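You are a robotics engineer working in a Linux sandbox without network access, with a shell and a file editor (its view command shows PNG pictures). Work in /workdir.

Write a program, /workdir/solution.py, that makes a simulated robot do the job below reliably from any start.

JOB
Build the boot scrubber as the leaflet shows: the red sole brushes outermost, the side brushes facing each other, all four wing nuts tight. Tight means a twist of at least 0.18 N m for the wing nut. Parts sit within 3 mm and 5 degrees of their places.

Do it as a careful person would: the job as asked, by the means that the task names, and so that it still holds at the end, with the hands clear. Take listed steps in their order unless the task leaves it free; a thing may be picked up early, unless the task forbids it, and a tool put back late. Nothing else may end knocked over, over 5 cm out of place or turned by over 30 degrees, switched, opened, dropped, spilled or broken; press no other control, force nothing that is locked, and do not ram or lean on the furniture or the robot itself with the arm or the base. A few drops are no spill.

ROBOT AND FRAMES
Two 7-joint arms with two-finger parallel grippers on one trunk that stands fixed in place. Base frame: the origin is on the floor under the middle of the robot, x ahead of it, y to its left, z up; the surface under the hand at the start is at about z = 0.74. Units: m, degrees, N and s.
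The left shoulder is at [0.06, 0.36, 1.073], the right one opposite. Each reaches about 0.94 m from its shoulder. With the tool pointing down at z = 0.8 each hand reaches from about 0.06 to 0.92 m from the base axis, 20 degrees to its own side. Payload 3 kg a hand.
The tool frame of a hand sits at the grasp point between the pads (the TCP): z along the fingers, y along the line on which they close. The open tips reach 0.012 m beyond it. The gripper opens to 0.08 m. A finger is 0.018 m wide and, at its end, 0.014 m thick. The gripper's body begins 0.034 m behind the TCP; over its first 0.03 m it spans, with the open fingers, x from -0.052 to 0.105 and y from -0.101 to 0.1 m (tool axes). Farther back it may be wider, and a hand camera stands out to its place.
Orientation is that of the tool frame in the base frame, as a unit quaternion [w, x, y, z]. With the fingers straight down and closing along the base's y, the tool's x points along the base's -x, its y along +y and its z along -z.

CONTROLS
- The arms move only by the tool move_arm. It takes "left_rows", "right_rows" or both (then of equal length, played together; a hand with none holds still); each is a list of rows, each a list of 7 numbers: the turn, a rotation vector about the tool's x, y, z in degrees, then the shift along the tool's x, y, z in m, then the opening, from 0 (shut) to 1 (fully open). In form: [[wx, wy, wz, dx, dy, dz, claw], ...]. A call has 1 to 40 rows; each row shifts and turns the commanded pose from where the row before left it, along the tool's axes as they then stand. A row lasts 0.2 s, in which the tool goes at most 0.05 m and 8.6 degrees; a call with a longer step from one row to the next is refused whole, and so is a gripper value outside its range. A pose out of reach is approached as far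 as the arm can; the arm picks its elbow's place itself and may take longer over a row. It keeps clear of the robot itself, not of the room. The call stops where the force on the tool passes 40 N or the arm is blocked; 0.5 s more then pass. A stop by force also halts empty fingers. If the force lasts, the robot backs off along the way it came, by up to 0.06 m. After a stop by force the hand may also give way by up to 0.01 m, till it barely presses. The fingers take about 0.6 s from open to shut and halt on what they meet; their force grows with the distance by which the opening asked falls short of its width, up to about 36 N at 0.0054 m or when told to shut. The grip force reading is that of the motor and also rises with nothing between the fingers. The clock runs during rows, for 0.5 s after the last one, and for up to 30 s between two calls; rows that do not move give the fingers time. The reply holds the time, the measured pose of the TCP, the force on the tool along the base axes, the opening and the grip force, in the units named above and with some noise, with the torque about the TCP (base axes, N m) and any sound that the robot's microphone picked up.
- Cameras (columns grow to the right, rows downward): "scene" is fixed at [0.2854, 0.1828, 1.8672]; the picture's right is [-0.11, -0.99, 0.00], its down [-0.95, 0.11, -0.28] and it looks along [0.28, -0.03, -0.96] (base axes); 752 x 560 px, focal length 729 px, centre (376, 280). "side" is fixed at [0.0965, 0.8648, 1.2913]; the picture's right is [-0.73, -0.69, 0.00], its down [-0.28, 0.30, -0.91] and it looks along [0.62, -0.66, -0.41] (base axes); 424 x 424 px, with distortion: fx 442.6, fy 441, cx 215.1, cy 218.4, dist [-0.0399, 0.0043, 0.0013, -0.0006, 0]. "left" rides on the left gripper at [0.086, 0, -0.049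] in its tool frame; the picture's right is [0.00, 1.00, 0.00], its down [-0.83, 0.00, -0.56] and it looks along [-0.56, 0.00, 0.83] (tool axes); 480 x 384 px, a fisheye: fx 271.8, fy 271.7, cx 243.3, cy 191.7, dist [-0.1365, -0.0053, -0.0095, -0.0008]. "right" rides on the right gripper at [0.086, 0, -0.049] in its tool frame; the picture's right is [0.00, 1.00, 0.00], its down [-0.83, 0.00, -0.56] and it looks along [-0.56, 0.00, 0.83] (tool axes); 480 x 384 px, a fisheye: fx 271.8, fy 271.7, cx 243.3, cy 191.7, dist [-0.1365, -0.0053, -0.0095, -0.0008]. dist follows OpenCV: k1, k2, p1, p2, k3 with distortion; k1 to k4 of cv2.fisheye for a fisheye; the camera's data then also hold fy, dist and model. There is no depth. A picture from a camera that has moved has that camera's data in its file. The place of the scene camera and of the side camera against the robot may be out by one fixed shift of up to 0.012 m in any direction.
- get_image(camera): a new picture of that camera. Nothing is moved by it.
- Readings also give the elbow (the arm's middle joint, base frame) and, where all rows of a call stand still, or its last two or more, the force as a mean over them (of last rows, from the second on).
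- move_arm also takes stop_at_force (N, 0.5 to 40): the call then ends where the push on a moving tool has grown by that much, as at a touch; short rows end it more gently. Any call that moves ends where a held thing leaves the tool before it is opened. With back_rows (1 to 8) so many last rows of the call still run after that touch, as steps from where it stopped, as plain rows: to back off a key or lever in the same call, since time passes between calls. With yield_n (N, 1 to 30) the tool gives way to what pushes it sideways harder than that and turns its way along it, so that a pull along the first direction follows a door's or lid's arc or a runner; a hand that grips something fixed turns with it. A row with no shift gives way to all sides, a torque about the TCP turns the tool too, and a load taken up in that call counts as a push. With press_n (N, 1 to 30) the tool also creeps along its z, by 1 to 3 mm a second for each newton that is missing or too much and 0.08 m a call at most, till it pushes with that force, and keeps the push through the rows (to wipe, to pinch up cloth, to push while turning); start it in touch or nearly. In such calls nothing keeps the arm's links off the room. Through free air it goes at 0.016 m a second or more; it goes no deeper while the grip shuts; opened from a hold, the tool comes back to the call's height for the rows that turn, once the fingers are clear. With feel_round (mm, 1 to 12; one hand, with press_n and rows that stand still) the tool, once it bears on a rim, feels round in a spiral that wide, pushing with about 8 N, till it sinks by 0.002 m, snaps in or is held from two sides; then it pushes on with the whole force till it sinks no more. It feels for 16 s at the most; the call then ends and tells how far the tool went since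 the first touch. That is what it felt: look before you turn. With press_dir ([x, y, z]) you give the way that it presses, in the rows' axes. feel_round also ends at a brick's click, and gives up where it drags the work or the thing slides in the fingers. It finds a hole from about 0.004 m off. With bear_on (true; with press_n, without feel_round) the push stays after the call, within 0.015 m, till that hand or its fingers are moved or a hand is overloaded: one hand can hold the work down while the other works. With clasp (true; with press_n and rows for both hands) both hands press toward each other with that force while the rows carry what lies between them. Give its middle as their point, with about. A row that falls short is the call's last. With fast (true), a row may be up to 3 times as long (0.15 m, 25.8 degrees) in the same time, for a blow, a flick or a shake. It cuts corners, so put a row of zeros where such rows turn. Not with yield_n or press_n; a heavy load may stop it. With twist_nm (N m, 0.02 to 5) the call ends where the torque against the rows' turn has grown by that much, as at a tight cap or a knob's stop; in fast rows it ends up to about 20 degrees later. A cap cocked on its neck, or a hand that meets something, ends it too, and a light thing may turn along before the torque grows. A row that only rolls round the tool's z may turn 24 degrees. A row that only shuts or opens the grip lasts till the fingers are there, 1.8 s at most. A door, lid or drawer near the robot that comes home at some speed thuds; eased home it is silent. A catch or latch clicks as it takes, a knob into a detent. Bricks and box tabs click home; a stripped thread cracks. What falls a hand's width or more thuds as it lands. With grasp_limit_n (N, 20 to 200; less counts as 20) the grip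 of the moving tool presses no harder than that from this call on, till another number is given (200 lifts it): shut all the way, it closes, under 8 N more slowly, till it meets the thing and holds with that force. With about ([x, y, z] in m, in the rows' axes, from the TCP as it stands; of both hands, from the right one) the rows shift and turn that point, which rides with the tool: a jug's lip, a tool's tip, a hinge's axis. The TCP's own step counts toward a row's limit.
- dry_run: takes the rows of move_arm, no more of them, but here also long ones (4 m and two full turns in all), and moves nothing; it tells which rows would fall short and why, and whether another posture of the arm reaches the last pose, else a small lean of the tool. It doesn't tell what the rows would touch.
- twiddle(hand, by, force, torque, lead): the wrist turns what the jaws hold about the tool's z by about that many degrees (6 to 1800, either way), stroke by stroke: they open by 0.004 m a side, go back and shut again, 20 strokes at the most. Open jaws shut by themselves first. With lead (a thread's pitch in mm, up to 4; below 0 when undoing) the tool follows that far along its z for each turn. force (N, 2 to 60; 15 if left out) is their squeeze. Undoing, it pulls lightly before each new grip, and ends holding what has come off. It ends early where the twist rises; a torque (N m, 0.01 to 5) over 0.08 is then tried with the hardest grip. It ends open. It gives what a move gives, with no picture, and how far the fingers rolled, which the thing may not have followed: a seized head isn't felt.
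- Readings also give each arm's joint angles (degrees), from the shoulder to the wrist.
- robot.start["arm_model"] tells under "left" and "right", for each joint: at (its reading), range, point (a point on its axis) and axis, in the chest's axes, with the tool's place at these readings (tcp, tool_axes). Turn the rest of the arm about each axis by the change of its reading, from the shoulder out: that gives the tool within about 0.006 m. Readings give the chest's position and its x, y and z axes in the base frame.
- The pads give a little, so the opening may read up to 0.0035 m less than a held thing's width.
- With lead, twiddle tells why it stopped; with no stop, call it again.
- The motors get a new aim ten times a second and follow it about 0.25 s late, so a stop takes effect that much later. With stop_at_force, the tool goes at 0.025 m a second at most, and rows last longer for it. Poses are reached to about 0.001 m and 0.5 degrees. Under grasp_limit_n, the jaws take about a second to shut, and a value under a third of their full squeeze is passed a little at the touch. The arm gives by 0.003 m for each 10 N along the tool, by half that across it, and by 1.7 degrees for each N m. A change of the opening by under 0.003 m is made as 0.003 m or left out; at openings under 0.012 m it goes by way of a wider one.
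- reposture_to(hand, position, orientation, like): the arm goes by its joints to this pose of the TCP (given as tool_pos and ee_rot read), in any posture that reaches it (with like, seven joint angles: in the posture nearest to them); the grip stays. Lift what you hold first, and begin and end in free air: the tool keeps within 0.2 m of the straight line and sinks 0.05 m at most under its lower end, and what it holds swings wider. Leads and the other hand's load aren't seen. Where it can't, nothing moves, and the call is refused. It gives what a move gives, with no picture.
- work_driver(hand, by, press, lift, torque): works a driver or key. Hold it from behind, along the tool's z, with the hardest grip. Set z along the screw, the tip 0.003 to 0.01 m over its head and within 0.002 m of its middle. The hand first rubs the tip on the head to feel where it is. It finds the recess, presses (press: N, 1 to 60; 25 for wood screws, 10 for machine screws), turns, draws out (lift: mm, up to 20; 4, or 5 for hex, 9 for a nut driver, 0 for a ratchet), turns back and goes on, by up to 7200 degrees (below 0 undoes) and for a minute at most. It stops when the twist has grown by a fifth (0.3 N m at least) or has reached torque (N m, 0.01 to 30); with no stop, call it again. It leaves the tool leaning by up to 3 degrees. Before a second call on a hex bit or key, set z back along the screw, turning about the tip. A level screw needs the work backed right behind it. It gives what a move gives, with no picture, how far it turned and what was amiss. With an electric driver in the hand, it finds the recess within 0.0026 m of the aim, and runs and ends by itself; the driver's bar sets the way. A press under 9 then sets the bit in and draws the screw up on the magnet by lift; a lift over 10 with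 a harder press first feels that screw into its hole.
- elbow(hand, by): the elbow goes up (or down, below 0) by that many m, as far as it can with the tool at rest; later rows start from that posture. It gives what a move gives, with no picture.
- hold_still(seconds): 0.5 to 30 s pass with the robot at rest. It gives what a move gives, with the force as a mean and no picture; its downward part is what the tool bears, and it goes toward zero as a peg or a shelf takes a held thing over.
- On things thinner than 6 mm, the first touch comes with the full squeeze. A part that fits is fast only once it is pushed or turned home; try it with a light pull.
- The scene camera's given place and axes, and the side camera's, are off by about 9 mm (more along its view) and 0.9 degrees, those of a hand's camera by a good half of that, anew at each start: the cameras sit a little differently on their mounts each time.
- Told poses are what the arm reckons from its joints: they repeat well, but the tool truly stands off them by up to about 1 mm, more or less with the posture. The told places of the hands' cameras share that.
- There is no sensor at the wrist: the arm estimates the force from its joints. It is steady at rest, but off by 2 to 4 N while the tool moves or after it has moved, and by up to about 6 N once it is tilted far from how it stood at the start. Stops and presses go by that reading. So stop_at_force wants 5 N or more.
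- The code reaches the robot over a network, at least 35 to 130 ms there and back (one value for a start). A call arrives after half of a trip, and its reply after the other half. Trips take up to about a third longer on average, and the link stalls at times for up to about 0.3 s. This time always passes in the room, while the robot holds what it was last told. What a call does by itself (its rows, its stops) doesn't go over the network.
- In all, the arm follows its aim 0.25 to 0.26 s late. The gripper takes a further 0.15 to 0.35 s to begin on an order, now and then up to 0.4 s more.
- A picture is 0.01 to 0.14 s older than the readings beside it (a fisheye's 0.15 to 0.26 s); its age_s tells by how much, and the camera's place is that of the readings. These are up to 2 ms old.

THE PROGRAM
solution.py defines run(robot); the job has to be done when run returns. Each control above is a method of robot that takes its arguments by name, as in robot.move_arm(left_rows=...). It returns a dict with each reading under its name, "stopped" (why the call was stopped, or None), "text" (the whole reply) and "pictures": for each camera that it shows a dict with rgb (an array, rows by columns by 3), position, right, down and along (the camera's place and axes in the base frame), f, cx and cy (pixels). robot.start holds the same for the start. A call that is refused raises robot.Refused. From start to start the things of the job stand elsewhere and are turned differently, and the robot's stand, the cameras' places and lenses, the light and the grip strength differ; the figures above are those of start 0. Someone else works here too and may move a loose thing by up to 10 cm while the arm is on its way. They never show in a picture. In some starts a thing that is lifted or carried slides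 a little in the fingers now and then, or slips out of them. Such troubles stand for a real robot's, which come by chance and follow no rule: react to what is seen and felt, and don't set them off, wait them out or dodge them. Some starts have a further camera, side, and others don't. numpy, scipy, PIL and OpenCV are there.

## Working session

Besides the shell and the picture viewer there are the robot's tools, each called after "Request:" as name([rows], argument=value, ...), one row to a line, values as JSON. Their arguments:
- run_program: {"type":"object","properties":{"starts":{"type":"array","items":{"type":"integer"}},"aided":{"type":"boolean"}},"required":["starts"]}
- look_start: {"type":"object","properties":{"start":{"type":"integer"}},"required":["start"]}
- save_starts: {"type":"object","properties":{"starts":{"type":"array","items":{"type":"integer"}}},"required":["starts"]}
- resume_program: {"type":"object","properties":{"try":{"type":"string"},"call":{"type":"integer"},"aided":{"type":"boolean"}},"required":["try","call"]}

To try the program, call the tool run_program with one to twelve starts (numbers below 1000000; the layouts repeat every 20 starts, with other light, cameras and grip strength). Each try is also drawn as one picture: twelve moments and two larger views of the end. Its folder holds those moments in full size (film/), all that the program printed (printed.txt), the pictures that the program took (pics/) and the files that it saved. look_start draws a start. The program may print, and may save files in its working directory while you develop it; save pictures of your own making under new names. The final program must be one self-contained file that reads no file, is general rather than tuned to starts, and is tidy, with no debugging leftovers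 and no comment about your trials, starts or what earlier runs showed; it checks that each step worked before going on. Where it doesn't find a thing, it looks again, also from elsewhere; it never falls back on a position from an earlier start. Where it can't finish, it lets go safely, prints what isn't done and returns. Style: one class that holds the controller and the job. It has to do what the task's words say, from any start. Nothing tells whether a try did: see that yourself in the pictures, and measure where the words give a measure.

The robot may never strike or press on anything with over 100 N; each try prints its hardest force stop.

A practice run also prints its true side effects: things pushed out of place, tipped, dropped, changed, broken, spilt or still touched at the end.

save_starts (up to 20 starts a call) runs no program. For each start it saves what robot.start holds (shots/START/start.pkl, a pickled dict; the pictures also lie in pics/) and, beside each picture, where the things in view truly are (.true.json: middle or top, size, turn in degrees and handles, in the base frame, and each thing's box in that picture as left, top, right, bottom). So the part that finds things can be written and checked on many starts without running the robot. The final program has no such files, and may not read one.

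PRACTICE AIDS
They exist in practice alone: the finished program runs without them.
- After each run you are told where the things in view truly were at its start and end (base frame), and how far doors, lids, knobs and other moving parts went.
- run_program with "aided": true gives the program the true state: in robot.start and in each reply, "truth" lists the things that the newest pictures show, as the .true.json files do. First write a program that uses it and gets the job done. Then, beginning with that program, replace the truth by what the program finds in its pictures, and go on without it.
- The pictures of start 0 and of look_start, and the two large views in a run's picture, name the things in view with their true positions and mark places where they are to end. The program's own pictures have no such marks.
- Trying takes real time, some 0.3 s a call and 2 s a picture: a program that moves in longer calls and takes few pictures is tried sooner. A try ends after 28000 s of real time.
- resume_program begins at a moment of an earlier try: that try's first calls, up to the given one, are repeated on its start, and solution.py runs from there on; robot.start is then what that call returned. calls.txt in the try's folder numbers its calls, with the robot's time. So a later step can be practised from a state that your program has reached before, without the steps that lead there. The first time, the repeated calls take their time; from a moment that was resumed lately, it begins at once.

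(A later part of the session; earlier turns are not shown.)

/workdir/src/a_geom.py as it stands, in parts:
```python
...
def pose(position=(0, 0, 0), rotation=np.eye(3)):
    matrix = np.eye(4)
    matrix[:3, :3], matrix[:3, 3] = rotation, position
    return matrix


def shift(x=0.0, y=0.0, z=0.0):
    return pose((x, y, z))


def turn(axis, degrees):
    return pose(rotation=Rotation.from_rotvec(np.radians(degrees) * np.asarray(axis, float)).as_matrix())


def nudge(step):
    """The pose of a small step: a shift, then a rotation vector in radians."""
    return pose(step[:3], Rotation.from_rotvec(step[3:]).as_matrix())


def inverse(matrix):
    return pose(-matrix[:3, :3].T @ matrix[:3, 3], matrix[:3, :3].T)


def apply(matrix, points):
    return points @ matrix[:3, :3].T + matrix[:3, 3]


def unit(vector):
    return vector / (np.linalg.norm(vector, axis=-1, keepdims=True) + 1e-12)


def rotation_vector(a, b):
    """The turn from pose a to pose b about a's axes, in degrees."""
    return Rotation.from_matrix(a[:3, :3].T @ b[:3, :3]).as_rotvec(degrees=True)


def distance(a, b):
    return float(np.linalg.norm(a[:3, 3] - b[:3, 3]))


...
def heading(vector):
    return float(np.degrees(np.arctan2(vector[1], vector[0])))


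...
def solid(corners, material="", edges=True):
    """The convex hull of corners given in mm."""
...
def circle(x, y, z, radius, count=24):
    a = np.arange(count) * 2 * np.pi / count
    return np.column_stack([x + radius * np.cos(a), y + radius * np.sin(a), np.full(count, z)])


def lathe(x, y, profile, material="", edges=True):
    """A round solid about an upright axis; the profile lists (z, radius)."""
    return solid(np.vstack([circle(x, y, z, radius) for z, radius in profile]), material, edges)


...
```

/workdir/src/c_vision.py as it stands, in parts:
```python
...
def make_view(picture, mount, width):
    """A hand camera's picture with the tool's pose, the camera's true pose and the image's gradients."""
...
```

View /workdir/v/a.png

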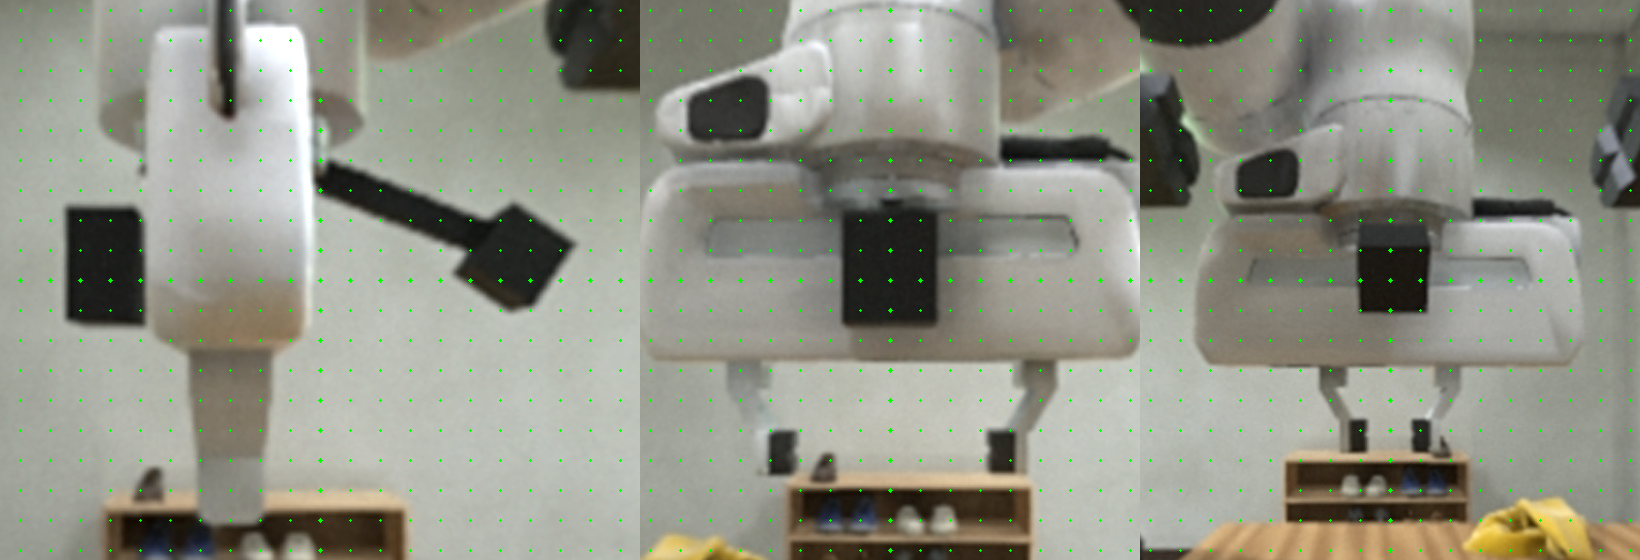

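```bash
cd /workdir; cat > src/b_models.py <<'E'


# ---------------------------------------------------------------- the robot's hand

NOMINAL_MOUNT = pose((0.086, 0, -0.049)) @ turn(Y, -34.2) @ turn(Z, 90)
LENS_RADIUS = 238
OPENING = 0.08
FINGER_TIP = 12 * MM
ARM_LENGTH, WRIST_BACK, WRIST_ASIDE = 0.7194, 0.207, 0.088
WRIST_MIDDLE = {"left": -45, "right": 45}
WRIST_RANGE = 164

HAND_SOLIDS = [
    solid([(x, y, z) for z, half in ((-34, 20), (-45, 22), (-105, 24)) for x in (-half, half) for y in (-103, 103)]),
    box((-52, -20), (-16, 16), (-86, -44)),
    solid([(x, y, z) for x, z in ((68, -60), (89, -46), (112, -70), (90, -86)) for y in (-13, 13)]),
    solid([(x, y, z) for x, z in ((20, -92), (20, -105), (80, -68), (85, -81)) for y in (-7, 7)]),
    lathe(0, 0, [(-85, 33), (-105, 47), (-260, 55)]),
    solid(np.vstack([circle(x, y, z, 25, 8) for x, y in ((0, 0), (-48, -48), (-48, 48), (48, 48), (48, -48)) for z in (-105, -155)])),
]


def finger_solids(width, tip=FINGER_TIP / MM, pad=7.0):
    gap = width / MM / 2
    knuckle = ((9.5, 7.5, -pad), (9.5, 15, -pad), (10.5, 17.5, -23), (10.5, 26, -23))
    return [body for s in (1, -1) for body in (
        box((-9, 9), (s * gap, s * (gap + 14)), (-pad, tip)),
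        solid([(a * x, s * (gap + y), z) for x, y, z in knuckle for a in (1, -1)]),
        box((-10.5, 10.5), (s * (gap + 11.5), s * (gap + 26)), (-36, -23)))]


@lru_cache(maxsize=None)
def gripper_solids(width):
    """What a hand hides from its own camera."""
    return finger_solids(width, tip=9) + HAND_SOLIDS[:1]


EDGE_CONTRAST = 0.05
E
cat > src/k_motion.py <<'E'


class Scrubber:
    """The controller of both arms and the job that they do."""

    def __init__(self, robot):
        self.robot = robot
        self.reading = robot.start
        self.bias = {hand: np.zeros(3) for hand in HANDS}
        self.aim = {hand: self.tool(hand) for hand in HANDS}
        self.claw = {hand: 1.0 for hand in HANDS}
        self.mount = {hand: NOMINAL_MOUNT for hand in HANDS}
        chest = pose(robot.start["chest position"], np.transpose(robot.start["chest axes"]))
        self.shoulder = {hand: apply(chest, np.array(robot.start["arm_model"][hand]["point"][0])) for hand in HANDS}
        self.init_job()

    # ------------------------------------------------------------ moving

    def tool(self, hand):
        """The measured pose of the tool, in the same reckoning as its camera's pictures."""
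        w, x, y, z = self.reading[hand + "_ee_rot"]
        return pose(self.reading[hand + "_tool_pos"] + self.bias[hand], Rotation.from_quat([x, y, z, w]).as_matrix())

    def width(self, hand):
        return self.reading[hand + "_width"]

    def azimuth(self, hand, point):
        return heading(point - self.shoulder[hand])

    def yaw_and_lean(self, hand, tool):
        """The tool's yaw, wound as the wrist can take it, and its lean from straight down."""
        attitude = tool[:3, :3] @ DOWN[:3, :3].T
        _, _, z, w = Rotation.from_matrix(attitude).as_quat()
        middle = self.azimuth(hand, tool[:3, 3]) + WRIST_MIDDLE[hand]
        yaw = middle + (np.degrees(2 * np.arctan2(z, w)) - middle + 180) % 360 - 180
        return yaw, Rotation.from_matrix(turn(Z, -yaw)[:3, :3] @ attitude).as_rotvec()

    def spare_reach(self, hand, tool):
        """How much further the arm could stretch (m) and the wrist could wind (degrees) at this pose."""
        flange = tool[:3, 3] - WRIST_BACK * tool[:3, 2] - self.shoulder[hand]
        along = flange @ tool[:3, 2]
        across = np.linalg.norm(flange - along * tool[:3, 2]) - WRIST_ASIDE
        wound = self.yaw_and_lean(hand, tool)[0] - self.azimuth(hand, tool[:3, 3]) - WRIST_MIDDLE[hand]
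        return ARM_LENGTH - np.hypot(along, across), WRIST_RANGE - abs(wound)

    def poses_between(self, hand, start, goal, step=0.045, swing=8.0):
        (yaw0, lean0), (yaw1, lean1) = self.yaw_and_lean(hand, start), self.yaw_and_lean(hand, goal)
        turned = abs(yaw1 - yaw0) + np.degrees(np.linalg.norm(lean1 - lean0))
        count = int(max(distance(start, goal) / step, turned / swing)) + 1
        return [pose(start[:3, 3] + t * (goal[:3, 3] - start[:3, 3])) @ turn(Z, yaw0 + t * (yaw1 - yaw0))
                @ nudge([0, 0, 0, *(lean0 + t * (lean1 - lean0))]) @ DOWN for t in np.arange(1, count + 1) / count]

    def rows_through(self, hand, goals, step=0.045, swing=8.0):
        poses = [self.aim[hand]]
        for goal in goals:
            poses += self.poses_between(hand, poses[-1], goal, step, swing)
        return [[*rotation_vector(a, b), *(inverse(a) @ b)[:3, 3], self.claw[hand]] for a, b in zip(poses, poses[1:])]

    def play(self, hand, rows, **options):
        """Runs rows; tells whether they all ran. Otherwise the aim is taken up where the tool stands."""
        for first in range(0, len(rows), 40):
            part = np.array(rows[first:first + 40], float)
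            self.reading = self.robot.move_arm(**{hand + "_rows": part.tolist()}, **options)
            for row in part:
                self.aim[hand] = self.aim[hand] @ nudge([*row[3:6], *np.radians(row[:3])])
            halted = self.reading["stopped"] or any("out of reach" in key for key in self.reading)
            if halted or "press_n" in options:
                self.aim[hand] = self.tool(hand)
            if halted:
                return False
        return True

    def rest(self, hand, count=2):
        return [[0] * 6 + [self.claw[hand]]] * count

    def move(self, hand, *goals, step=0.045, rest=0, **options):
        return self.play(hand, self.rows_through(hand, goals, step) + self.rest(hand, rest), **options)

    def can_move(self, hand, *goals):
        rows = np.array(self.rows_through(hand, goals, step=0.2, swing=40), float)
        return "in reach" in self.robot.dry_run(**{hand + "_rows": rows.tolist()})["text"]

    def look(self, hand):
        """A new view from a hand that stands still."""
        view = make_view(self.robot.get_image(camera=hand)["pictures"][hand], self.mount[hand], self.width(hand))
        bias = view.tool[:3, 3] - self.reading[hand + "_tool_pos"]
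        self.aim[hand] = pose(bias - self.bias[hand]) @ self.aim[hand]
        self.bias[hand], view.hand = bias, hand
        return view

    def viewpoint(self, hand, target, back, yaw, pitch=0.0, below=0.0):
        """A tool pose in reach that shows the target from that far, so many degrees below the picture's middle."""
        while True:
            attitude = turn(Z, yaw) @ turn(Y, pitch) @ DOWN
            camera = attitude @ NOMINAL_MOUNT @ turn(X, -below)
            tool = pose(target - back * camera[:3, 2] - camera[:3, 3]) @ attitude
            spare = self.spare_reach(hand, tool)[0]
            if spare > 0.015 or pitch <= -5:
                break
            pitch -= 5
        while self.spare_reach(hand, tool)[0] < 0.015:
            tool = pose(0.005 * unit((self.shoulder[hand] - tool[:3, 3]) * [1, 1, 0])) @ tool
        return tool
E
cat > tools/rec.py <<'E'
"""development wrapper: records pictures and calls, sends prints to out.txt"""
import pickle, sys, time, traceback, numpy as np
class Rec:
    def __init__(s,robot):
        s.r=robot; s.start=robot.start; s.Refused=robot.Refused; s.last=robot.start; s.n=0; s.np=0; s.tag=''; s.t0=time.time()
        s.f=open('log.pkl','wb'); s.calls=open('calls2.txt','w',buffering=1); s.truth=robot.start.get('truth')
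        pickle.dump(dict(start={k:v for k,v in robot.start.items() if k!='pictures'}),s.f)
    def __getattr__(s,name):
        def f(**k):
            r=getattr(s.r,name)(**k); s.n+=1
            if name=='get_image':
                c=k['camera']; d=dict(r['pictures'][c]); s.truth=r.get('truth')
                d.update(cam=c,tag=s.tag,truth=s.truth,call=s.n,read={a:b for a,b in s.last.items() if a not in('pictures','truth','text','arm_model')})
                pickle.dump(d,s.f); s.f.flush(); print(s.n,'pic',c,'#%d'%s.np,s.tag,file=s.calls); s.np+=1
            elif name=='dry_run': print(s.n,name,r['text'][:150],file=s.calls)
            else:
                s.last=r; h=k.get('hand') or ('left' if 'left_rows' in k else 'right')
                extra={a:b for a,b in r.items() if a not in s.start and a!='truth' and 'allow' not in a and 'mean' not in a}
                print(s.n,r['clock'],name,h[0],len(k.get(h+'_rows',[])),{a:b for a,b in k.items() if 'rows' not in a or a=='back_rows'} or '',r[h+'_tool_pos'],'w',r[h+'_width'],r[h+'_grasp_force'],'F',r[h+'_contact_force'],'T',r[h+'_ft_torque'],(r['stopped'] or '')[:90],extra or '',file=s.calls)
            return r
        return f
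def main(fn,robot):
    out=sys.stdout; sys.stdout=open('out.txt','w',buffering=1); r=Rec(robot)
    try: fn(r)
    except Exception: traceback.print_exc(file=sys.stdout); print('CRASH',traceback.format_exc()[-200:],file=out)
    print('real %.0f s, cpu %.0f s, calls %d, pics %d'%(time.time()-r.t0,time.process_time(),r.n,r.np)); sys.stdout=out
E
cat >> tools/dev.py <<'E'
def load(r):
    f=open(glob.glob(f'/workdir/runs/{r}/log.pkl')[0],'rb'); x=pickle.load(f)
    if isinstance(x,list): return x
    out=[]; load.start=x['start']
    while True:
        try: out.append(pickle.load(f))
        except Exception: return out
E
cat > solution.py <<'E'
import sys; sys.path.insert(0,'/workdir/tools')
from dev import *
import rec
Scrubber.init_job=lambda s:None
def job(r):
    s=Scrubber(r)
    T=r.start['truth']; seen=list(T)
    b=np.array([t for t in T if t['name']=='scrubber base'][0]['centre']); b[2]=.76
    park={'left':pose([.36,.42,1.05])@DOWN,'right':pose([.36,-.42,1.05])@DOWN}
    for h in park: s.move(h,park[h])
    def shot(h,T,tag):
        r.tag=tag; s.move(h,T,rest=2); s.look(h)
        for t in r.truth:
            if not any(o['name']==t['name'] and o['centre']==t['centre'] for o in seen): seen.append(t)
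    for h,g in (('left',1),('right',-1)):
        for x,y in ((.42,.44),(.70,.44),(.70,.13),(.42,.13)):
            shot(h,pose([x,g*y,1.02])@turn(Y,8)@DOWN,'survey')
        az=s.azimuth(h,b)
        for yaw in (0,g*75,-g*40,-g*115):
            shot(h,s.viewpoint(h,b,.24,az+yaw,0,-3),'calib')
        s.move(h,pose([.55,g*.2,.98])@DOWN)
        for t in list(seen):
            p=np.array(t['centre'])
            if (p[1]-b[1])*g<0 or t['name'] in('scrubber base',): continue
            az=s.azimuth(h,p)
            if t['name'] in('spacer','wing nut'):
                for yaw,below in((0,-18),(g*50,0)):
                    T=s.viewpoint(h,p,.17,az+yaw,0,below)
                    near=np.linalg.norm(T[:2,3]-b[:2])<.24
                    if near: T[2,3]=max(T[2,3],.87)
                    up=lambda T:shift(z=max(0,.9-T[2,3]))@T
                    r.tag=t['name']; s.move(h,up(s.aim[h]),up(T),T,rest=2); s.look(h)
            elif t['name'] in ('soft sole brush','side brush'):
                T=s.viewpoint(h,p,.22,az,0,-10); r.tag=t['name']; s.move(h,up(s.aim[h]) if 'up' in dir() else s.aim[h],T,rest=2); s.look(h)
        s.move(h,shift(z=.08)@s.aim[h],park[h])
    pickle.dump(seen,open('truth.pkl','wb'))
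def run(robot): rec.main(job,robot)
E
```

```text
(no output)
```

Request:
run_program(starts=[0,1,2,3,4,5,6,7,8,9], aided=true)

```text
start 0: the program ran to its end; ended at 113 s after 74 calls; force stops 0; side effects: none; picture: runs/007_start0/film.png
truly, at the start (base frame, m): scrubber base middle [0.675, 0.065, 0.795], turned -90.0 degrees; stiff sole brush middle [0.736, 0.419, 0.765], turned -71.0 degrees; soft sole brush middle [0.488, 0.259, 0.761], turned -149.0 degrees; soft sole brush middle [0.867, 0.469, 0.753], turned -98.0 degrees; stiff sole brush middle [0.645, 0.393, 0.765], turned -88.0 degrees; clamp bar middle [0.584, -0.185, 0.754], turned 0.0 degrees; side brush middle [0.712, -0.185, 0.767], turned 0.0 degrees; clamp bar middle [0.64, -0.185, 0.754], turned 0.0 degrees; side brush middle [0.798, -0.185, 0.767], turned 0.0 degrees; spacer middle [0.552, 0.415, 0.76], turned 113.0 degrees; spacer middle [0.747, 0.271, 0.76], turned -15.0 degrees; spacer middle [0.688, 0.28, 0.76], turned 89.0 degrees; spacer middle [0.816, 0.208, 0.749], turned -177.0 degrees; wing nut middle [0.659, -0.341, 0.756], turned -40.0 degrees; wing nut middle [0.674, -0.295, 0.756], turned 18.0 degrees; wing nut middle [0.733, -0.32, 0.758], turned -90.0 degrees
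truly, at the end (base frame, m): scrubber base middle [0.675, 0.065, 0.795], turned -90.0 degrees; stiff sole brush middle [0.736, 0.419, 0.765], turned -71.0 degrees; soft sole brush middle [0.488, 0.259, 0.761], turned -149.0 degrees; soft sole brush middle [0.867, 0.469, 0.753], turned -98.0 degrees; stiff sole brush middle [0.645, 0.393, 0.765], turned -88.0 degrees; clamp bar middle [0.584, -0.185, 0.754], turned 0.0 degrees; side brush middle [0.712, -0.185, 0.767], turned 0.0 degrees; clamp bar middle [0.64, -0.185, 0.754], turned 0.0 degrees; side brush middle [0.798, -0.185, 0.767], turned 0.0 degrees; spacer middle [0.552, 0.415, 0.76], turned 113.0 degrees; spacer middle [0.747, 0.271, 0.76], turned -15.0 degrees; spacer middle [0.688, 0.28, 0.76], turned 89.0 degrees; spacer middle [0.816, 0.208, 0.749], turned -177.0 degrees; wing nut middle [0.659, -0.341, 0.756], turned -40.0 degrees; wing nut middle [0.674, -0.295, 0.756], turned 18.0 degrees; wing nut middle [0.733, -0.32, 0.758], turned -90.0 degrees

start 1: the program ran to its end; ended at 116 s after 74 calls; force stops 0; side effects: none; picture: runs/007_start1/film.png
truly, at the start (base frame, m): scrubber base middle [0.772, -0.095, 0.795], turned 169.0 degrees; stiff sole brush middle [0.785, 0.28, 0.765], turned -95.0 degrees; soft sole brush middle [0.552, 0.174, 0.761], turned 21.0 degrees; soft sole brush middle [0.839, 0.224, 0.765], turned 94.0 degrees; stiff sole brush middle [0.712, 0.237, 0.765], turned -90.0 degrees; clamp bar middle [0.634, -0.335, 0.754], turned 0.0 degrees; side brush middle [0.762, -0.335, 0.767], turned 0.0 degrees; clamp bar middle [0.69, -0.335, 0.754], turned 0.0 degrees; side brush middle [0.848, -0.335, 0.767], turned 0.0 degrees; spacer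 middle [0.576, 0.091, 0.751], turned -129.0 degrees; spacer middle [0.666, 0.082, 0.76], turned -110.0 degrees; spacer middle [0.808, 0.044, 0.749], turned -170.0 degrees; spacer middle [0.899, 0.17, 0.749], turned 84.0 degrees; wing nut middle [0.669, -0.516, 0.747], turned 110.0 degrees; wing nut middle [0.717, -0.47, 0.758], turned -90.0 degrees; wing nut middle [0.762, -0.468, 0.756], turned 110.0 degrees
truly, at the end (base frame, m): scrubber base middle [0.772, -0.095, 0.795], turned 169.0 degrees; stiff sole brush middle [0.785, 0.28, 0.765], turned -95.0 degrees; soft sole brush middle [0.552, 0.174, 0.761], turned 21.0 degrees; soft sole brush middle [0.839, 0.224, 0.765], turned 94.0 degrees; stiff sole brush middle [0.712, 0.237, 0.765], turned -90.0 degrees; clamp bar middle [0.634, -0.335, 0.754], turned 0.0 degrees; side brush middle [0.762, -0.335, 0.767], turned 0.0 degrees; clamp bar middle [0.69, -0.335, 0.754], turned 0.0 degrees; side brush middle [0.848, -0.335, 0.767], turned 0.0 degrees; spacer middle [0.576, 0.091, 0.751], turned -129.0 degrees; spacer middle [0.666, 0.082, 0.76], turned -110.0 degrees; spacer middle [0.808, 0.044, 0.749], turned -170.0 degrees; spacer middle [0.899, 0.17, 0.749], turned 84.0 degrees; wing nut middle [0.669, -0.516, 0.747], turned 110.0 degrees; wing nut middle [0.717, -0.47, 0.758], turned -90.0 degrees; wing nut middle [0.762, -0.468, 0.756], turned 110.0 degrees

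start 2: the program ran to its end; ended at 117 s after 74 calls; force stops 0; side effects: none; picture: runs/007_start2/film.png
truly, at the start (base frame, m): scrubber base middle [0.626, 0.01, 0.795], turned -96.0 degrees; stiff sole brush middle [0.678, 0.337, 0.765], turned -90.0 degrees; soft sole brush middle [0.478, 0.327, 0.762], turned 149.0 degrees; soft sole brush middle [0.744, 0.337, 0.765], turned -90.0 degrees; stiff sole brush middle [0.612, 0.337, 0.765], turned -90.0 degrees; clamp bar middle [0.534, -0.235, 0.754], turned 0.0 degrees; side brush middle [0.662, -0.235, 0.767], turned 0.0 degrees; clamp bar middle [0.59, -0.235, 0.754], turned 0.0 degrees; side brush middle [0.748, -0.235, 0.767], turned 0.0 degrees; spacer middle [0.546, 0.197, 0.76], turned -90.0 degrees; spacer middle [0.644, 0.208, 0.76], turned 54.0 degrees; spacer middle [0.707, 0.201, 0.76], turned -18.0 degrees; spacer middle [0.796, 0.175, 0.749], turned 92.0 degrees; wing nut middle [0.785, -0.384, 0.756], turned -158.0 degrees; wing nut middle [0.617, -0.37, 0.758], turned -90.0 degrees; wing nut middle [0.683, -0.37, 0.758], turned -90.0 degrees
truly, at the end (base frame, m): scrubber base middle [0.626, 0.01, 0.795], turned -96.0 degrees; stiff sole brush middle [0.678, 0.337, 0.765], turned -90.0 degrees; soft sole brush middle [0.478, 0.327, 0.762], turned 149.0 degrees; soft sole brush middle [0.744, 0.337, 0.765], turned -90.0 degrees; stiff sole brush middle [0.612, 0.337, 0.765], turned -90.0 degrees; clamp bar middle [0.534, -0.235, 0.754], turned 0.0 degrees; side brush middle [0.662, -0.235, 0.767], turned 0.0 degrees; clamp bar middle [0.59, -0.235, 0.754], turned 0.0 degrees; side brush middle [0.748, -0.235, 0.767], turned 0.0 degrees; spacer middle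 [0.546, 0.197, 0.76], turned -90.0 degrees; spacer middle [0.644, 0.208, 0.76], turned 54.0 degrees; spacer middle [0.707, 0.201, 0.76], turned -18.0 degrees; spacer middle [0.796, 0.175, 0.749], turned 92.0 degrees; wing nut middle [0.785, -0.384, 0.756], turned -158.0 degrees; wing nut middle [0.617, -0.37, 0.758], turned -90.0 degrees; wing nut middle [0.683, -0.37, 0.758], turned -90.0 degrees

start 3: the program ran to its end; ended at 115 s after 74 calls; force stops 0; side effects: none; picture: runs/007_start3/film.png
truly, at the start (base frame, m): scrubber base middle [0.681, 0.02, 0.795], turned -91.0 degrees; stiff sole brush middle [0.724, 0.344, 0.765], turned -89.0 degrees; soft sole brush middle [0.501, 0.259, 0.756], turned -96.0 degrees; soft sole brush middle [0.836, 0.354, 0.764], turned 46.0 degrees; stiff sole brush middle [0.658, 0.344, 0.765], turned -89.0 degrees; clamp bar middle [0.584, -0.235, 0.754], turned 0.0 degrees; side brush middle [0.697, -0.208, 0.767], turned -3.0 degrees; clamp bar middle [0.64, -0.235, 0.754], turned 0.0 degrees; side brush middle [0.798, -0.235, 0.767], turned 0.0 degrees; spacer middle [0.542, 0.27, 0.749], turned 94.0 degrees; spacer middle [0.747, 0.198, 0.76], turned 167.0 degrees; spacer middle [0.697, 0.179, 0.76], turned 58.0 degrees; spacer middle [0.812, 0.237, 0.76], turned 92.0 degrees; wing nut middle [0.601, -0.37, 0.758], turned -90.0 degrees; wing nut middle [0.654, -0.351, 0.756], turned -18.0 degrees; wing nut middle [0.735, -0.345, 0.756], turned -76.0 degrees
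truly, at the end (base frame, m): scrubber base middle [0.681, 0.02, 0.795], turned -91.0 degrees; stiff sole brush middle [0.724, 0.344, 0.765], turned -89.0 degrees; soft sole brush middle [0.501, 0.259, 0.756], turned -96.0 degrees; soft sole brush middle [0.836, 0.354, 0.764], turned 46.0 degrees; stiff sole brush middle [0.658, 0.344, 0.765], turned -89.0 degrees; clamp bar middle [0.584, -0.235, 0.754], turned 0.0 degrees; side brush middle [0.697, -0.208, 0.767], turned -3.0 degrees; clamp bar middle [0.64, -0.235, 0.754], turned 0.0 degrees; side brush middle [0.798, -0.235, 0.767], turned 0.0 degrees; spacer middle [0.542, 0.27, 0.749], turned 94.0 degrees; spacer middle [0.747, 0.198, 0.76], turned 167.0 degrees; spacer middle [0.697, 0.179, 0.76], turned 58.0 degrees; spacer middle [0.812, 0.237, 0.76], turned 92.0 degrees; wing nut middle [0.601, -0.37, 0.758], turned -90.0 degrees; wing nut middle [0.654, -0.351, 0.756], turned -18.0 degrees; wing nut middle [0.735, -0.345, 0.756], turned -76.0 degrees

start 4: the program ran to its end; ended at 117 s after 74 calls; force stops 0; side effects: none; picture: runs/007_start4/film.png
truly, at the start (base frame, m): scrubber base middle [0.599, 0.111, 0.795], turned 167.0 degrees; stiff sole brush middle [0.676, 0.44, 0.765], turned -92.0 degrees; soft sole brush middle [0.479, 0.419, 0.762], turned 132.0 degrees; soft sole brush middle [0.721, 0.482, 0.765], turned 89.0 degrees; stiff sole brush middle [0.603, 0.491, 0.765], turned -85.0 degrees; clamp bar middle [0.534, -0.135, 0.754], turned 0.0 degrees; side brush middle [0.662, -0.135, 0.767], turned 0.0 degrees; clamp bar middle [0.59, -0.135, 0.754], turned 0.0 degrees; side brush middle [0.748, -0.135, 0.767], turned 0.0 degrees; spacer middle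 [0.517, 0.298, 0.76], turned -147.0 degrees; spacer middle [0.583, 0.319, 0.76], turned -127.0 degrees; spacer middle [0.664, 0.316, 0.76], turned -159.0 degrees; spacer middle [0.772, 0.476, 0.76], turned 156.0 degrees; wing nut middle [0.551, -0.27, 0.758], turned -90.0 degrees; wing nut middle [0.617, -0.27, 0.758], turned -90.0 degrees; wing nut middle [0.683, -0.27, 0.758], turned -90.0 degrees
truly, at the end (base frame, m): scrubber base middle [0.599, 0.111, 0.795], turned 167.0 degrees; stiff sole brush middle [0.676, 0.44, 0.765], turned -92.0 degrees; soft sole brush middle [0.479, 0.419, 0.762], turned 132.0 degrees; soft sole brush middle [0.721, 0.482, 0.765], turned 89.0 degrees; stiff sole brush middle [0.603, 0.491, 0.765], turned -85.0 degrees; clamp bar middle [0.534, -0.135, 0.754], turned 0.0 degrees; side brush middle [0.662, -0.135, 0.767], turned 0.0 degrees; clamp bar middle [0.59, -0.135, 0.754], turned 0.0 degrees; side brush middle [0.748, -0.135, 0.767], turned 0.0 degrees; spacer middle [0.517, 0.298, 0.76], turned -147.0 degrees; spacer middle [0.583, 0.319, 0.76], turned -127.0 degrees; spacer middle [0.664, 0.316, 0.76], turned -159.0 degrees; spacer middle [0.772, 0.476, 0.76], turned 156.0 degrees; wing nut middle [0.551, -0.27, 0.758], turned -90.0 degrees; wing nut middle [0.617, -0.27, 0.758], turned -90.0 degrees; wing nut middle [0.683, -0.27, 0.758], turned -90.0 degrees

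start 5: the program ran to its end; ended at 115 s after 74 calls; force stops 0; side effects: none; picture: runs/007_start5/film.png
truly, at the start (base frame, m): scrubber base middle [0.63, -0.048, 0.795], turned -89.0 degrees; stiff sole brush middle [0.678, 0.287, 0.765], turned -90.0 degrees; soft sole brush middle [0.477, 0.284, 0.762], turned 166.0 degrees; soft sole brush middle [0.794, 0.32, 0.762], turned 106.0 degrees; stiff sole brush middle [0.612, 0.287, 0.765], turned -90.0 degrees; clamp bar middle [0.534, -0.285, 0.754], turned 0.0 degrees; side brush middle [0.662, -0.285, 0.767], turned 0.0 degrees; clamp bar middle [0.59, -0.285, 0.754], turned 0.0 degrees; side brush middle [0.748, -0.285, 0.767], turned 0.0 degrees; spacer middle [0.44, 0.224, 0.751], turned 89.0 degrees; spacer middle [0.604, 0.125, 0.76], turned -160.0 degrees; spacer middle [0.703, 0.096, 0.749], turned -9.0 degrees; spacer middle [0.523, 0.368, 0.76], turned -24.0 degrees; wing nut middle [0.724, -0.451, 0.756], turned -84.0 degrees; wing nut middle [0.588, -0.409, 0.756], turned 42.0 degrees; wing nut middle [0.671, -0.406, 0.756], turned 153.0 degrees
truly, at the end (base frame, m): scrubber base middle [0.63, -0.048, 0.795], turned -89.0 degrees; stiff sole brush middle [0.678, 0.287, 0.765], turned -90.0 degrees; soft sole brush middle [0.477, 0.284, 0.762], turned 166.0 degrees; soft sole brush middle [0.794, 0.32, 0.762], turned 106.0 degrees; stiff sole brush middle [0.612, 0.287, 0.765], turned -90.0 degrees; clamp bar middle [0.534, -0.285, 0.754], turned 0.0 degrees; side brush middle [0.662, -0.285, 0.767], turned 0.0 degrees; clamp bar middle [0.59, -0.285, 0.754], turned 0.0 degrees; side brush middle [0.748, -0.285, 0.767], turned 0.0 degrees; spacer middle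 [0.44, 0.224, 0.751], turned 89.0 degrees; spacer middle [0.604, 0.125, 0.76], turned -160.0 degrees; spacer middle [0.703, 0.096, 0.749], turned -9.0 degrees; spacer middle [0.523, 0.368, 0.76], turned -24.0 degrees; wing nut middle [0.724, -0.451, 0.756], turned -84.0 degrees; wing nut middle [0.588, -0.409, 0.756], turned 42.0 degrees; wing nut middle [0.671, -0.406, 0.756], turned 153.0 degrees

start 6: the program ran to its end; ended at 112 s after 74 calls; force stops 0; side effects: none; picture: runs/007_start6/film.png
truly, at the start (base frame, m): scrubber base middle [0.684, 0.061, 0.795], turned -89.0 degrees; stiff sole brush middle [0.73, 0.39, 0.765], turned -89.0 degrees; soft sole brush middle [0.558, 0.365, 0.764], turned -51.0 degrees; soft sole brush middle [0.839, 0.435, 0.764], turned -118.0 degrees; stiff sole brush middle [0.664, 0.389, 0.765], turned -89.0 degrees; clamp bar middle [0.58, -0.179, 0.754], turned 1.0 degrees; side brush middle [0.708, -0.178, 0.767], turned 1.0 degrees; clamp bar middle [0.636, -0.179, 0.754], turned 1.0 degrees; side brush middle [0.794, -0.176, 0.767], turned 1.0 degrees; spacer middle [0.545, 0.251, 0.749], turned -82.0 degrees; spacer middle [0.715, 0.263, 0.76], turned 130.0 degrees; spacer middle [0.741, 0.193, 0.749], turned 6.0 degrees; spacer middle [0.854, 0.251, 0.749], turned -89.0 degrees; wing nut middle [0.834, -0.303, 0.756], turned 26.0 degrees; wing nut middle [0.671, -0.299, 0.756], turned -153.0 degrees; wing nut middle [0.738, -0.293, 0.756], turned 5.0 degrees
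truly, at the end (base frame, m): scrubber base middle [0.684, 0.061, 0.795], turned -89.0 degrees; stiff sole brush middle [0.73, 0.39, 0.765], turned -89.0 degrees; soft sole brush middle [0.558, 0.365, 0.764], turned -51.0 degrees; soft sole brush middle [0.839, 0.435, 0.764], turned -118.0 degrees; stiff sole brush middle [0.664, 0.389, 0.765], turned -89.0 degrees; clamp bar middle [0.58, -0.179, 0.754], turned 1.0 degrees; side brush middle [0.708, -0.178, 0.767], turned 1.0 degrees; clamp bar middle [0.636, -0.179, 0.754], turned 1.0 degrees; side brush middle [0.794, -0.176, 0.767], turned 1.0 degrees; spacer middle [0.545, 0.251, 0.749], turned -82.0 degrees; spacer middle [0.715, 0.263, 0.76], turned 130.0 degrees; spacer middle [0.741, 0.193, 0.749], turned 6.0 degrees; spacer middle [0.854, 0.251, 0.749], turned -89.0 degrees; wing nut middle [0.834, -0.303, 0.756], turned 26.0 degrees; wing nut middle [0.671, -0.299, 0.756], turned -153.0 degrees; wing nut middle [0.738, -0.293, 0.756], turned 5.0 degrees

start 7: the program ran to its end; ended at 114 s after 74 calls; force stops 0; side effects: none; picture: runs/007_start7/film.png
truly, at the start (base frame, m): scrubber base middle [0.627, 0.019, 0.795], turned -92.0 degrees; stiff sole brush middle [0.678, 0.337, 0.765], turned -90.0 degrees; soft sole brush middle [0.497, 0.361, 0.763], turned -60.0 degrees; soft sole brush middle [0.758, 0.349, 0.765], turned -81.0 degrees; stiff sole brush middle [0.612, 0.337, 0.765], turned -90.0 degrees; clamp bar middle [0.534, -0.236, 0.754], turned 1.0 degrees; side brush middle [0.662, -0.235, 0.767], turned 1.0 degrees; clamp bar middle [0.607, -0.241, 0.754], turned -1.0 degrees; side brush middle [0.748, -0.234, 0.767], turned 1.0 degrees; spacer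 middle [0.429, 0.191, 0.751], turned 29.0 degrees; spacer middle [0.612, 0.197, 0.76], turned -90.0 degrees; spacer middle [0.562, 0.224, 0.76], turned 63.0 degrees; spacer middle [0.744, 0.197, 0.76], turned -90.0 degrees; wing nut middle [0.553, -0.371, 0.758], turned -89.0 degrees; wing nut middle [0.632, -0.362, 0.756], turned -96.0 degrees; wing nut middle [0.596, -0.374, 0.756], turned -97.0 degrees
truly, at the end (base frame, m): scrubber base middle [0.627, 0.019, 0.795], turned -92.0 degrees; stiff sole brush middle [0.678, 0.337, 0.765], turned -90.0 degrees; soft sole brush middle [0.497, 0.361, 0.763], turned -60.0 degrees; soft sole brush middle [0.758, 0.349, 0.765], turned -81.0 degrees; stiff sole brush middle [0.612, 0.337, 0.765], turned -90.0 degrees; clamp bar middle [0.534, -0.236, 0.754], turned 1.0 degrees; side brush middle [0.662, -0.235, 0.767], turned 1.0 degrees; clamp bar middle [0.607, -0.241, 0.754], turned -1.0 degrees; side brush middle [0.748, -0.234, 0.767], turned 1.0 degrees; spacer middle [0.429, 0.191, 0.751], turned 29.0 degrees; spacer middle [0.612, 0.197, 0.76], turned -90.0 degrees; spacer middle [0.562, 0.224, 0.76], turned 63.0 degrees; spacer middle [0.744, 0.197, 0.76], turned -90.0 degrees; wing nut middle [0.553, -0.371, 0.758], turned -89.0 degrees; wing nut middle [0.632, -0.362, 0.756], turned -96.0 degrees; wing nut middle [0.596, -0.374, 0.756], turned -97.0 degrees

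start 8: the program ran to its end; ended at 119 s after 74 calls; force stops 0; side effects: none; picture: runs/007_start8/film.png
truly, at the start (base frame, m): scrubber base middle [0.675, -0.035, 0.795], turned -90.0 degrees; stiff sole brush middle [0.737, 0.343, 0.765], turned 93.0 degrees; soft sole brush middle [0.516, 0.165, 0.753], turned -89.0 degrees; soft sole brush middle [0.827, 0.348, 0.765], turned 110.0 degrees; stiff sole brush middle [0.662, 0.287, 0.765], turned -90.0 degrees; clamp bar middle [0.584, -0.285, 0.754], turned 0.0 degrees; side brush middle [0.712, -0.285, 0.767], turned 0.0 degrees; clamp bar middle [0.64, -0.285, 0.754], turned 0.0 degrees; side brush middle [0.851, -0.317, 0.766], turned -112.0 degrees; spacer middle [0.491, 0.142, 0.751], turned 90.0 degrees; spacer middle [0.629, 0.159, 0.76], turned -180.0 degrees; spacer middle [0.664, 0.106, 0.751], turned -123.0 degrees; spacer middle [0.827, 0.216, 0.76], turned -49.0 degrees; wing nut middle [0.854, -0.45, 0.747], turned 8.0 degrees; wing nut middle [0.667, -0.42, 0.758], turned -90.0 degrees; wing nut middle [0.709, -0.419, 0.756], turned -65.0 degrees
truly, at the end (base frame, m): scrubber base middle [0.675, -0.035, 0.795], turned -90.0 degrees; stiff sole brush middle [0.737, 0.343, 0.765], turned 93.0 degrees; soft sole brush middle [0.516, 0.165, 0.753], turned -89.0 degrees; soft sole brush middle [0.827, 0.348, 0.765], turned 110.0 degrees; stiff sole brush middle [0.662, 0.287, 0.765], turned -90.0 degrees; clamp bar middle [0.584, -0.285, 0.754], turned 0.0 degrees; side brush middle [0.712, -0.285, 0.767], turned 0.0 degrees; clamp bar middle [0.64, -0.285, 0.754], turned 0.0 degrees; side brush middle [0.851, -0.317, 0.766], turned -112.0 degrees;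 spacer middle [0.491, 0.142, 0.751], turned 90.0 degrees; spacer middle [0.629, 0.159, 0.76], turned -180.0 degrees; spacer middle [0.664, 0.106, 0.751], turned -123.0 degrees; spacer middle [0.827, 0.216, 0.76], turned -49.0 degrees; wing nut middle [0.854, -0.45, 0.747], turned 8.0 degrees; wing nut middle [0.667, -0.42, 0.758], turned -90.0 degrees; wing nut middle [0.709, -0.419, 0.756], turned -65.0 degrees

start 9: the program ran to its end; ended at 112 s after 74 calls; force stops 0; side effects: none; picture: runs/007_start9/film.png
truly, at the start (base frame, m): scrubber base middle [0.704, 0.057, 0.795], turned 0.0 degrees; stiff sole brush middle [0.728, 0.387, 0.765], turned -90.0 degrees; soft sole brush middle [0.577, 0.278, 0.765], turned -95.0 degrees; soft sole brush middle [0.794, 0.387, 0.765], turned -90.0 degrees; stiff sole brush middle [0.667, 0.368, 0.765], turned -97.0 degrees; clamp bar middle [0.584, -0.185, 0.754], turned 0.0 degrees; side brush middle [0.712, -0.185, 0.767], turned 0.0 degrees; clamp bar middle [0.64, -0.185, 0.754], turned 0.0 degrees; side brush middle [0.798, -0.185, 0.767], turned 0.0 degrees; spacer middle [0.528, 0.452, 0.751], turned -32.0 degrees; spacer middle [0.693, 0.225, 0.76], turned -10.0 degrees; spacer middle [0.728, 0.247, 0.76], turned -90.0 degrees; spacer middle [0.788, 0.229, 0.76], turned 152.0 degrees; wing nut middle [0.601, -0.32, 0.758], turned -90.0 degrees; wing nut middle [0.675, -0.313, 0.756], turned -121.0 degrees; wing nut middle [0.733, -0.32, 0.758], turned -90.0 degrees
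truly, at the end (base frame, m): scrubber base middle [0.704, 0.057, 0.795], turned 0.0 degrees; stiff sole brush middle [0.728, 0.387, 0.765], turned -90.0 degrees; soft sole brush middle [0.577, 0.278, 0.765], turned -95.0 degrees; soft sole brush middle [0.794, 0.387, 0.765], turned -90.0 degrees; stiff sole brush middle [0.667, 0.368, 0.765], turned -97.0 degrees; clamp bar middle [0.584, -0.185, 0.754], turned 0.0 degrees; side brush middle [0.712, -0.185, 0.767], turned 0.0 degrees; clamp bar middle [0.64, -0.185, 0.754], turned 0.0 degrees; side brush middle [0.798, -0.185, 0.767], turned 0.0 degrees; spacer middle [0.528, 0.452, 0.751], turned -32.0 degrees; spacer middle [0.693, 0.225, 0.76], turned -10.0 degrees; spacer middle [0.728, 0.247, 0.76], turned -90.0 degrees; spacer middle [0.788, 0.229, 0.76], turned 152.0 degrees; wing nut middle [0.601, -0.32, 0.758], turned -90.0 degrees; wing nut middle [0.675, -0.313, 0.756], turned -121.0 degrees; wing nut middle [0.733, -0.32, 0.758], turned -90.0 degrees
```

```bash
cd /workdir; tail -qn1 runs/007*/out.txt; grep -c . runs/007*/calls2.txt | tr '\n' ' '; grep -h "reach\|stopped" runs/007*/calls2.txt | cut -c1-300 | head
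```

```text
real 154 s, cpu 2 s, calls 74, pics 34
real 140 s, cpu 1 s, calls 74, pics 34
real 142 s, cpu 1 s, calls 74, pics 34
real 152 s, cpu 2 s, calls 74, pics 34
real 155 s, cpu 2 s, calls 74, pics 34
real 147 s, cpu 2 s, calls 74, pics 34
real 133 s, cpu 2 s, calls 74, pics 34
real 138 s, cpu 1 s, calls 74, pics 34
real 142 s, cpu 2 s, calls 74, pics 34
real 138 s, cpu 2 s, calls 74, pics 34
runs/007_start0/calls2.txt:74 runs/007_start1/calls2.txt:74 runs/007_start2/calls2.txt:74 runs/007_start3/calls2.txt:74 runs/007_start4/calls2.txt:74 runs/007_start5/calls2.txt:74 runs/007_start6/calls2.txt:74 runs/007_start7/calls2.txt:74 runs/007_start8/calls2.txt:74 runs/007_start9/calls2.txt:74 
```

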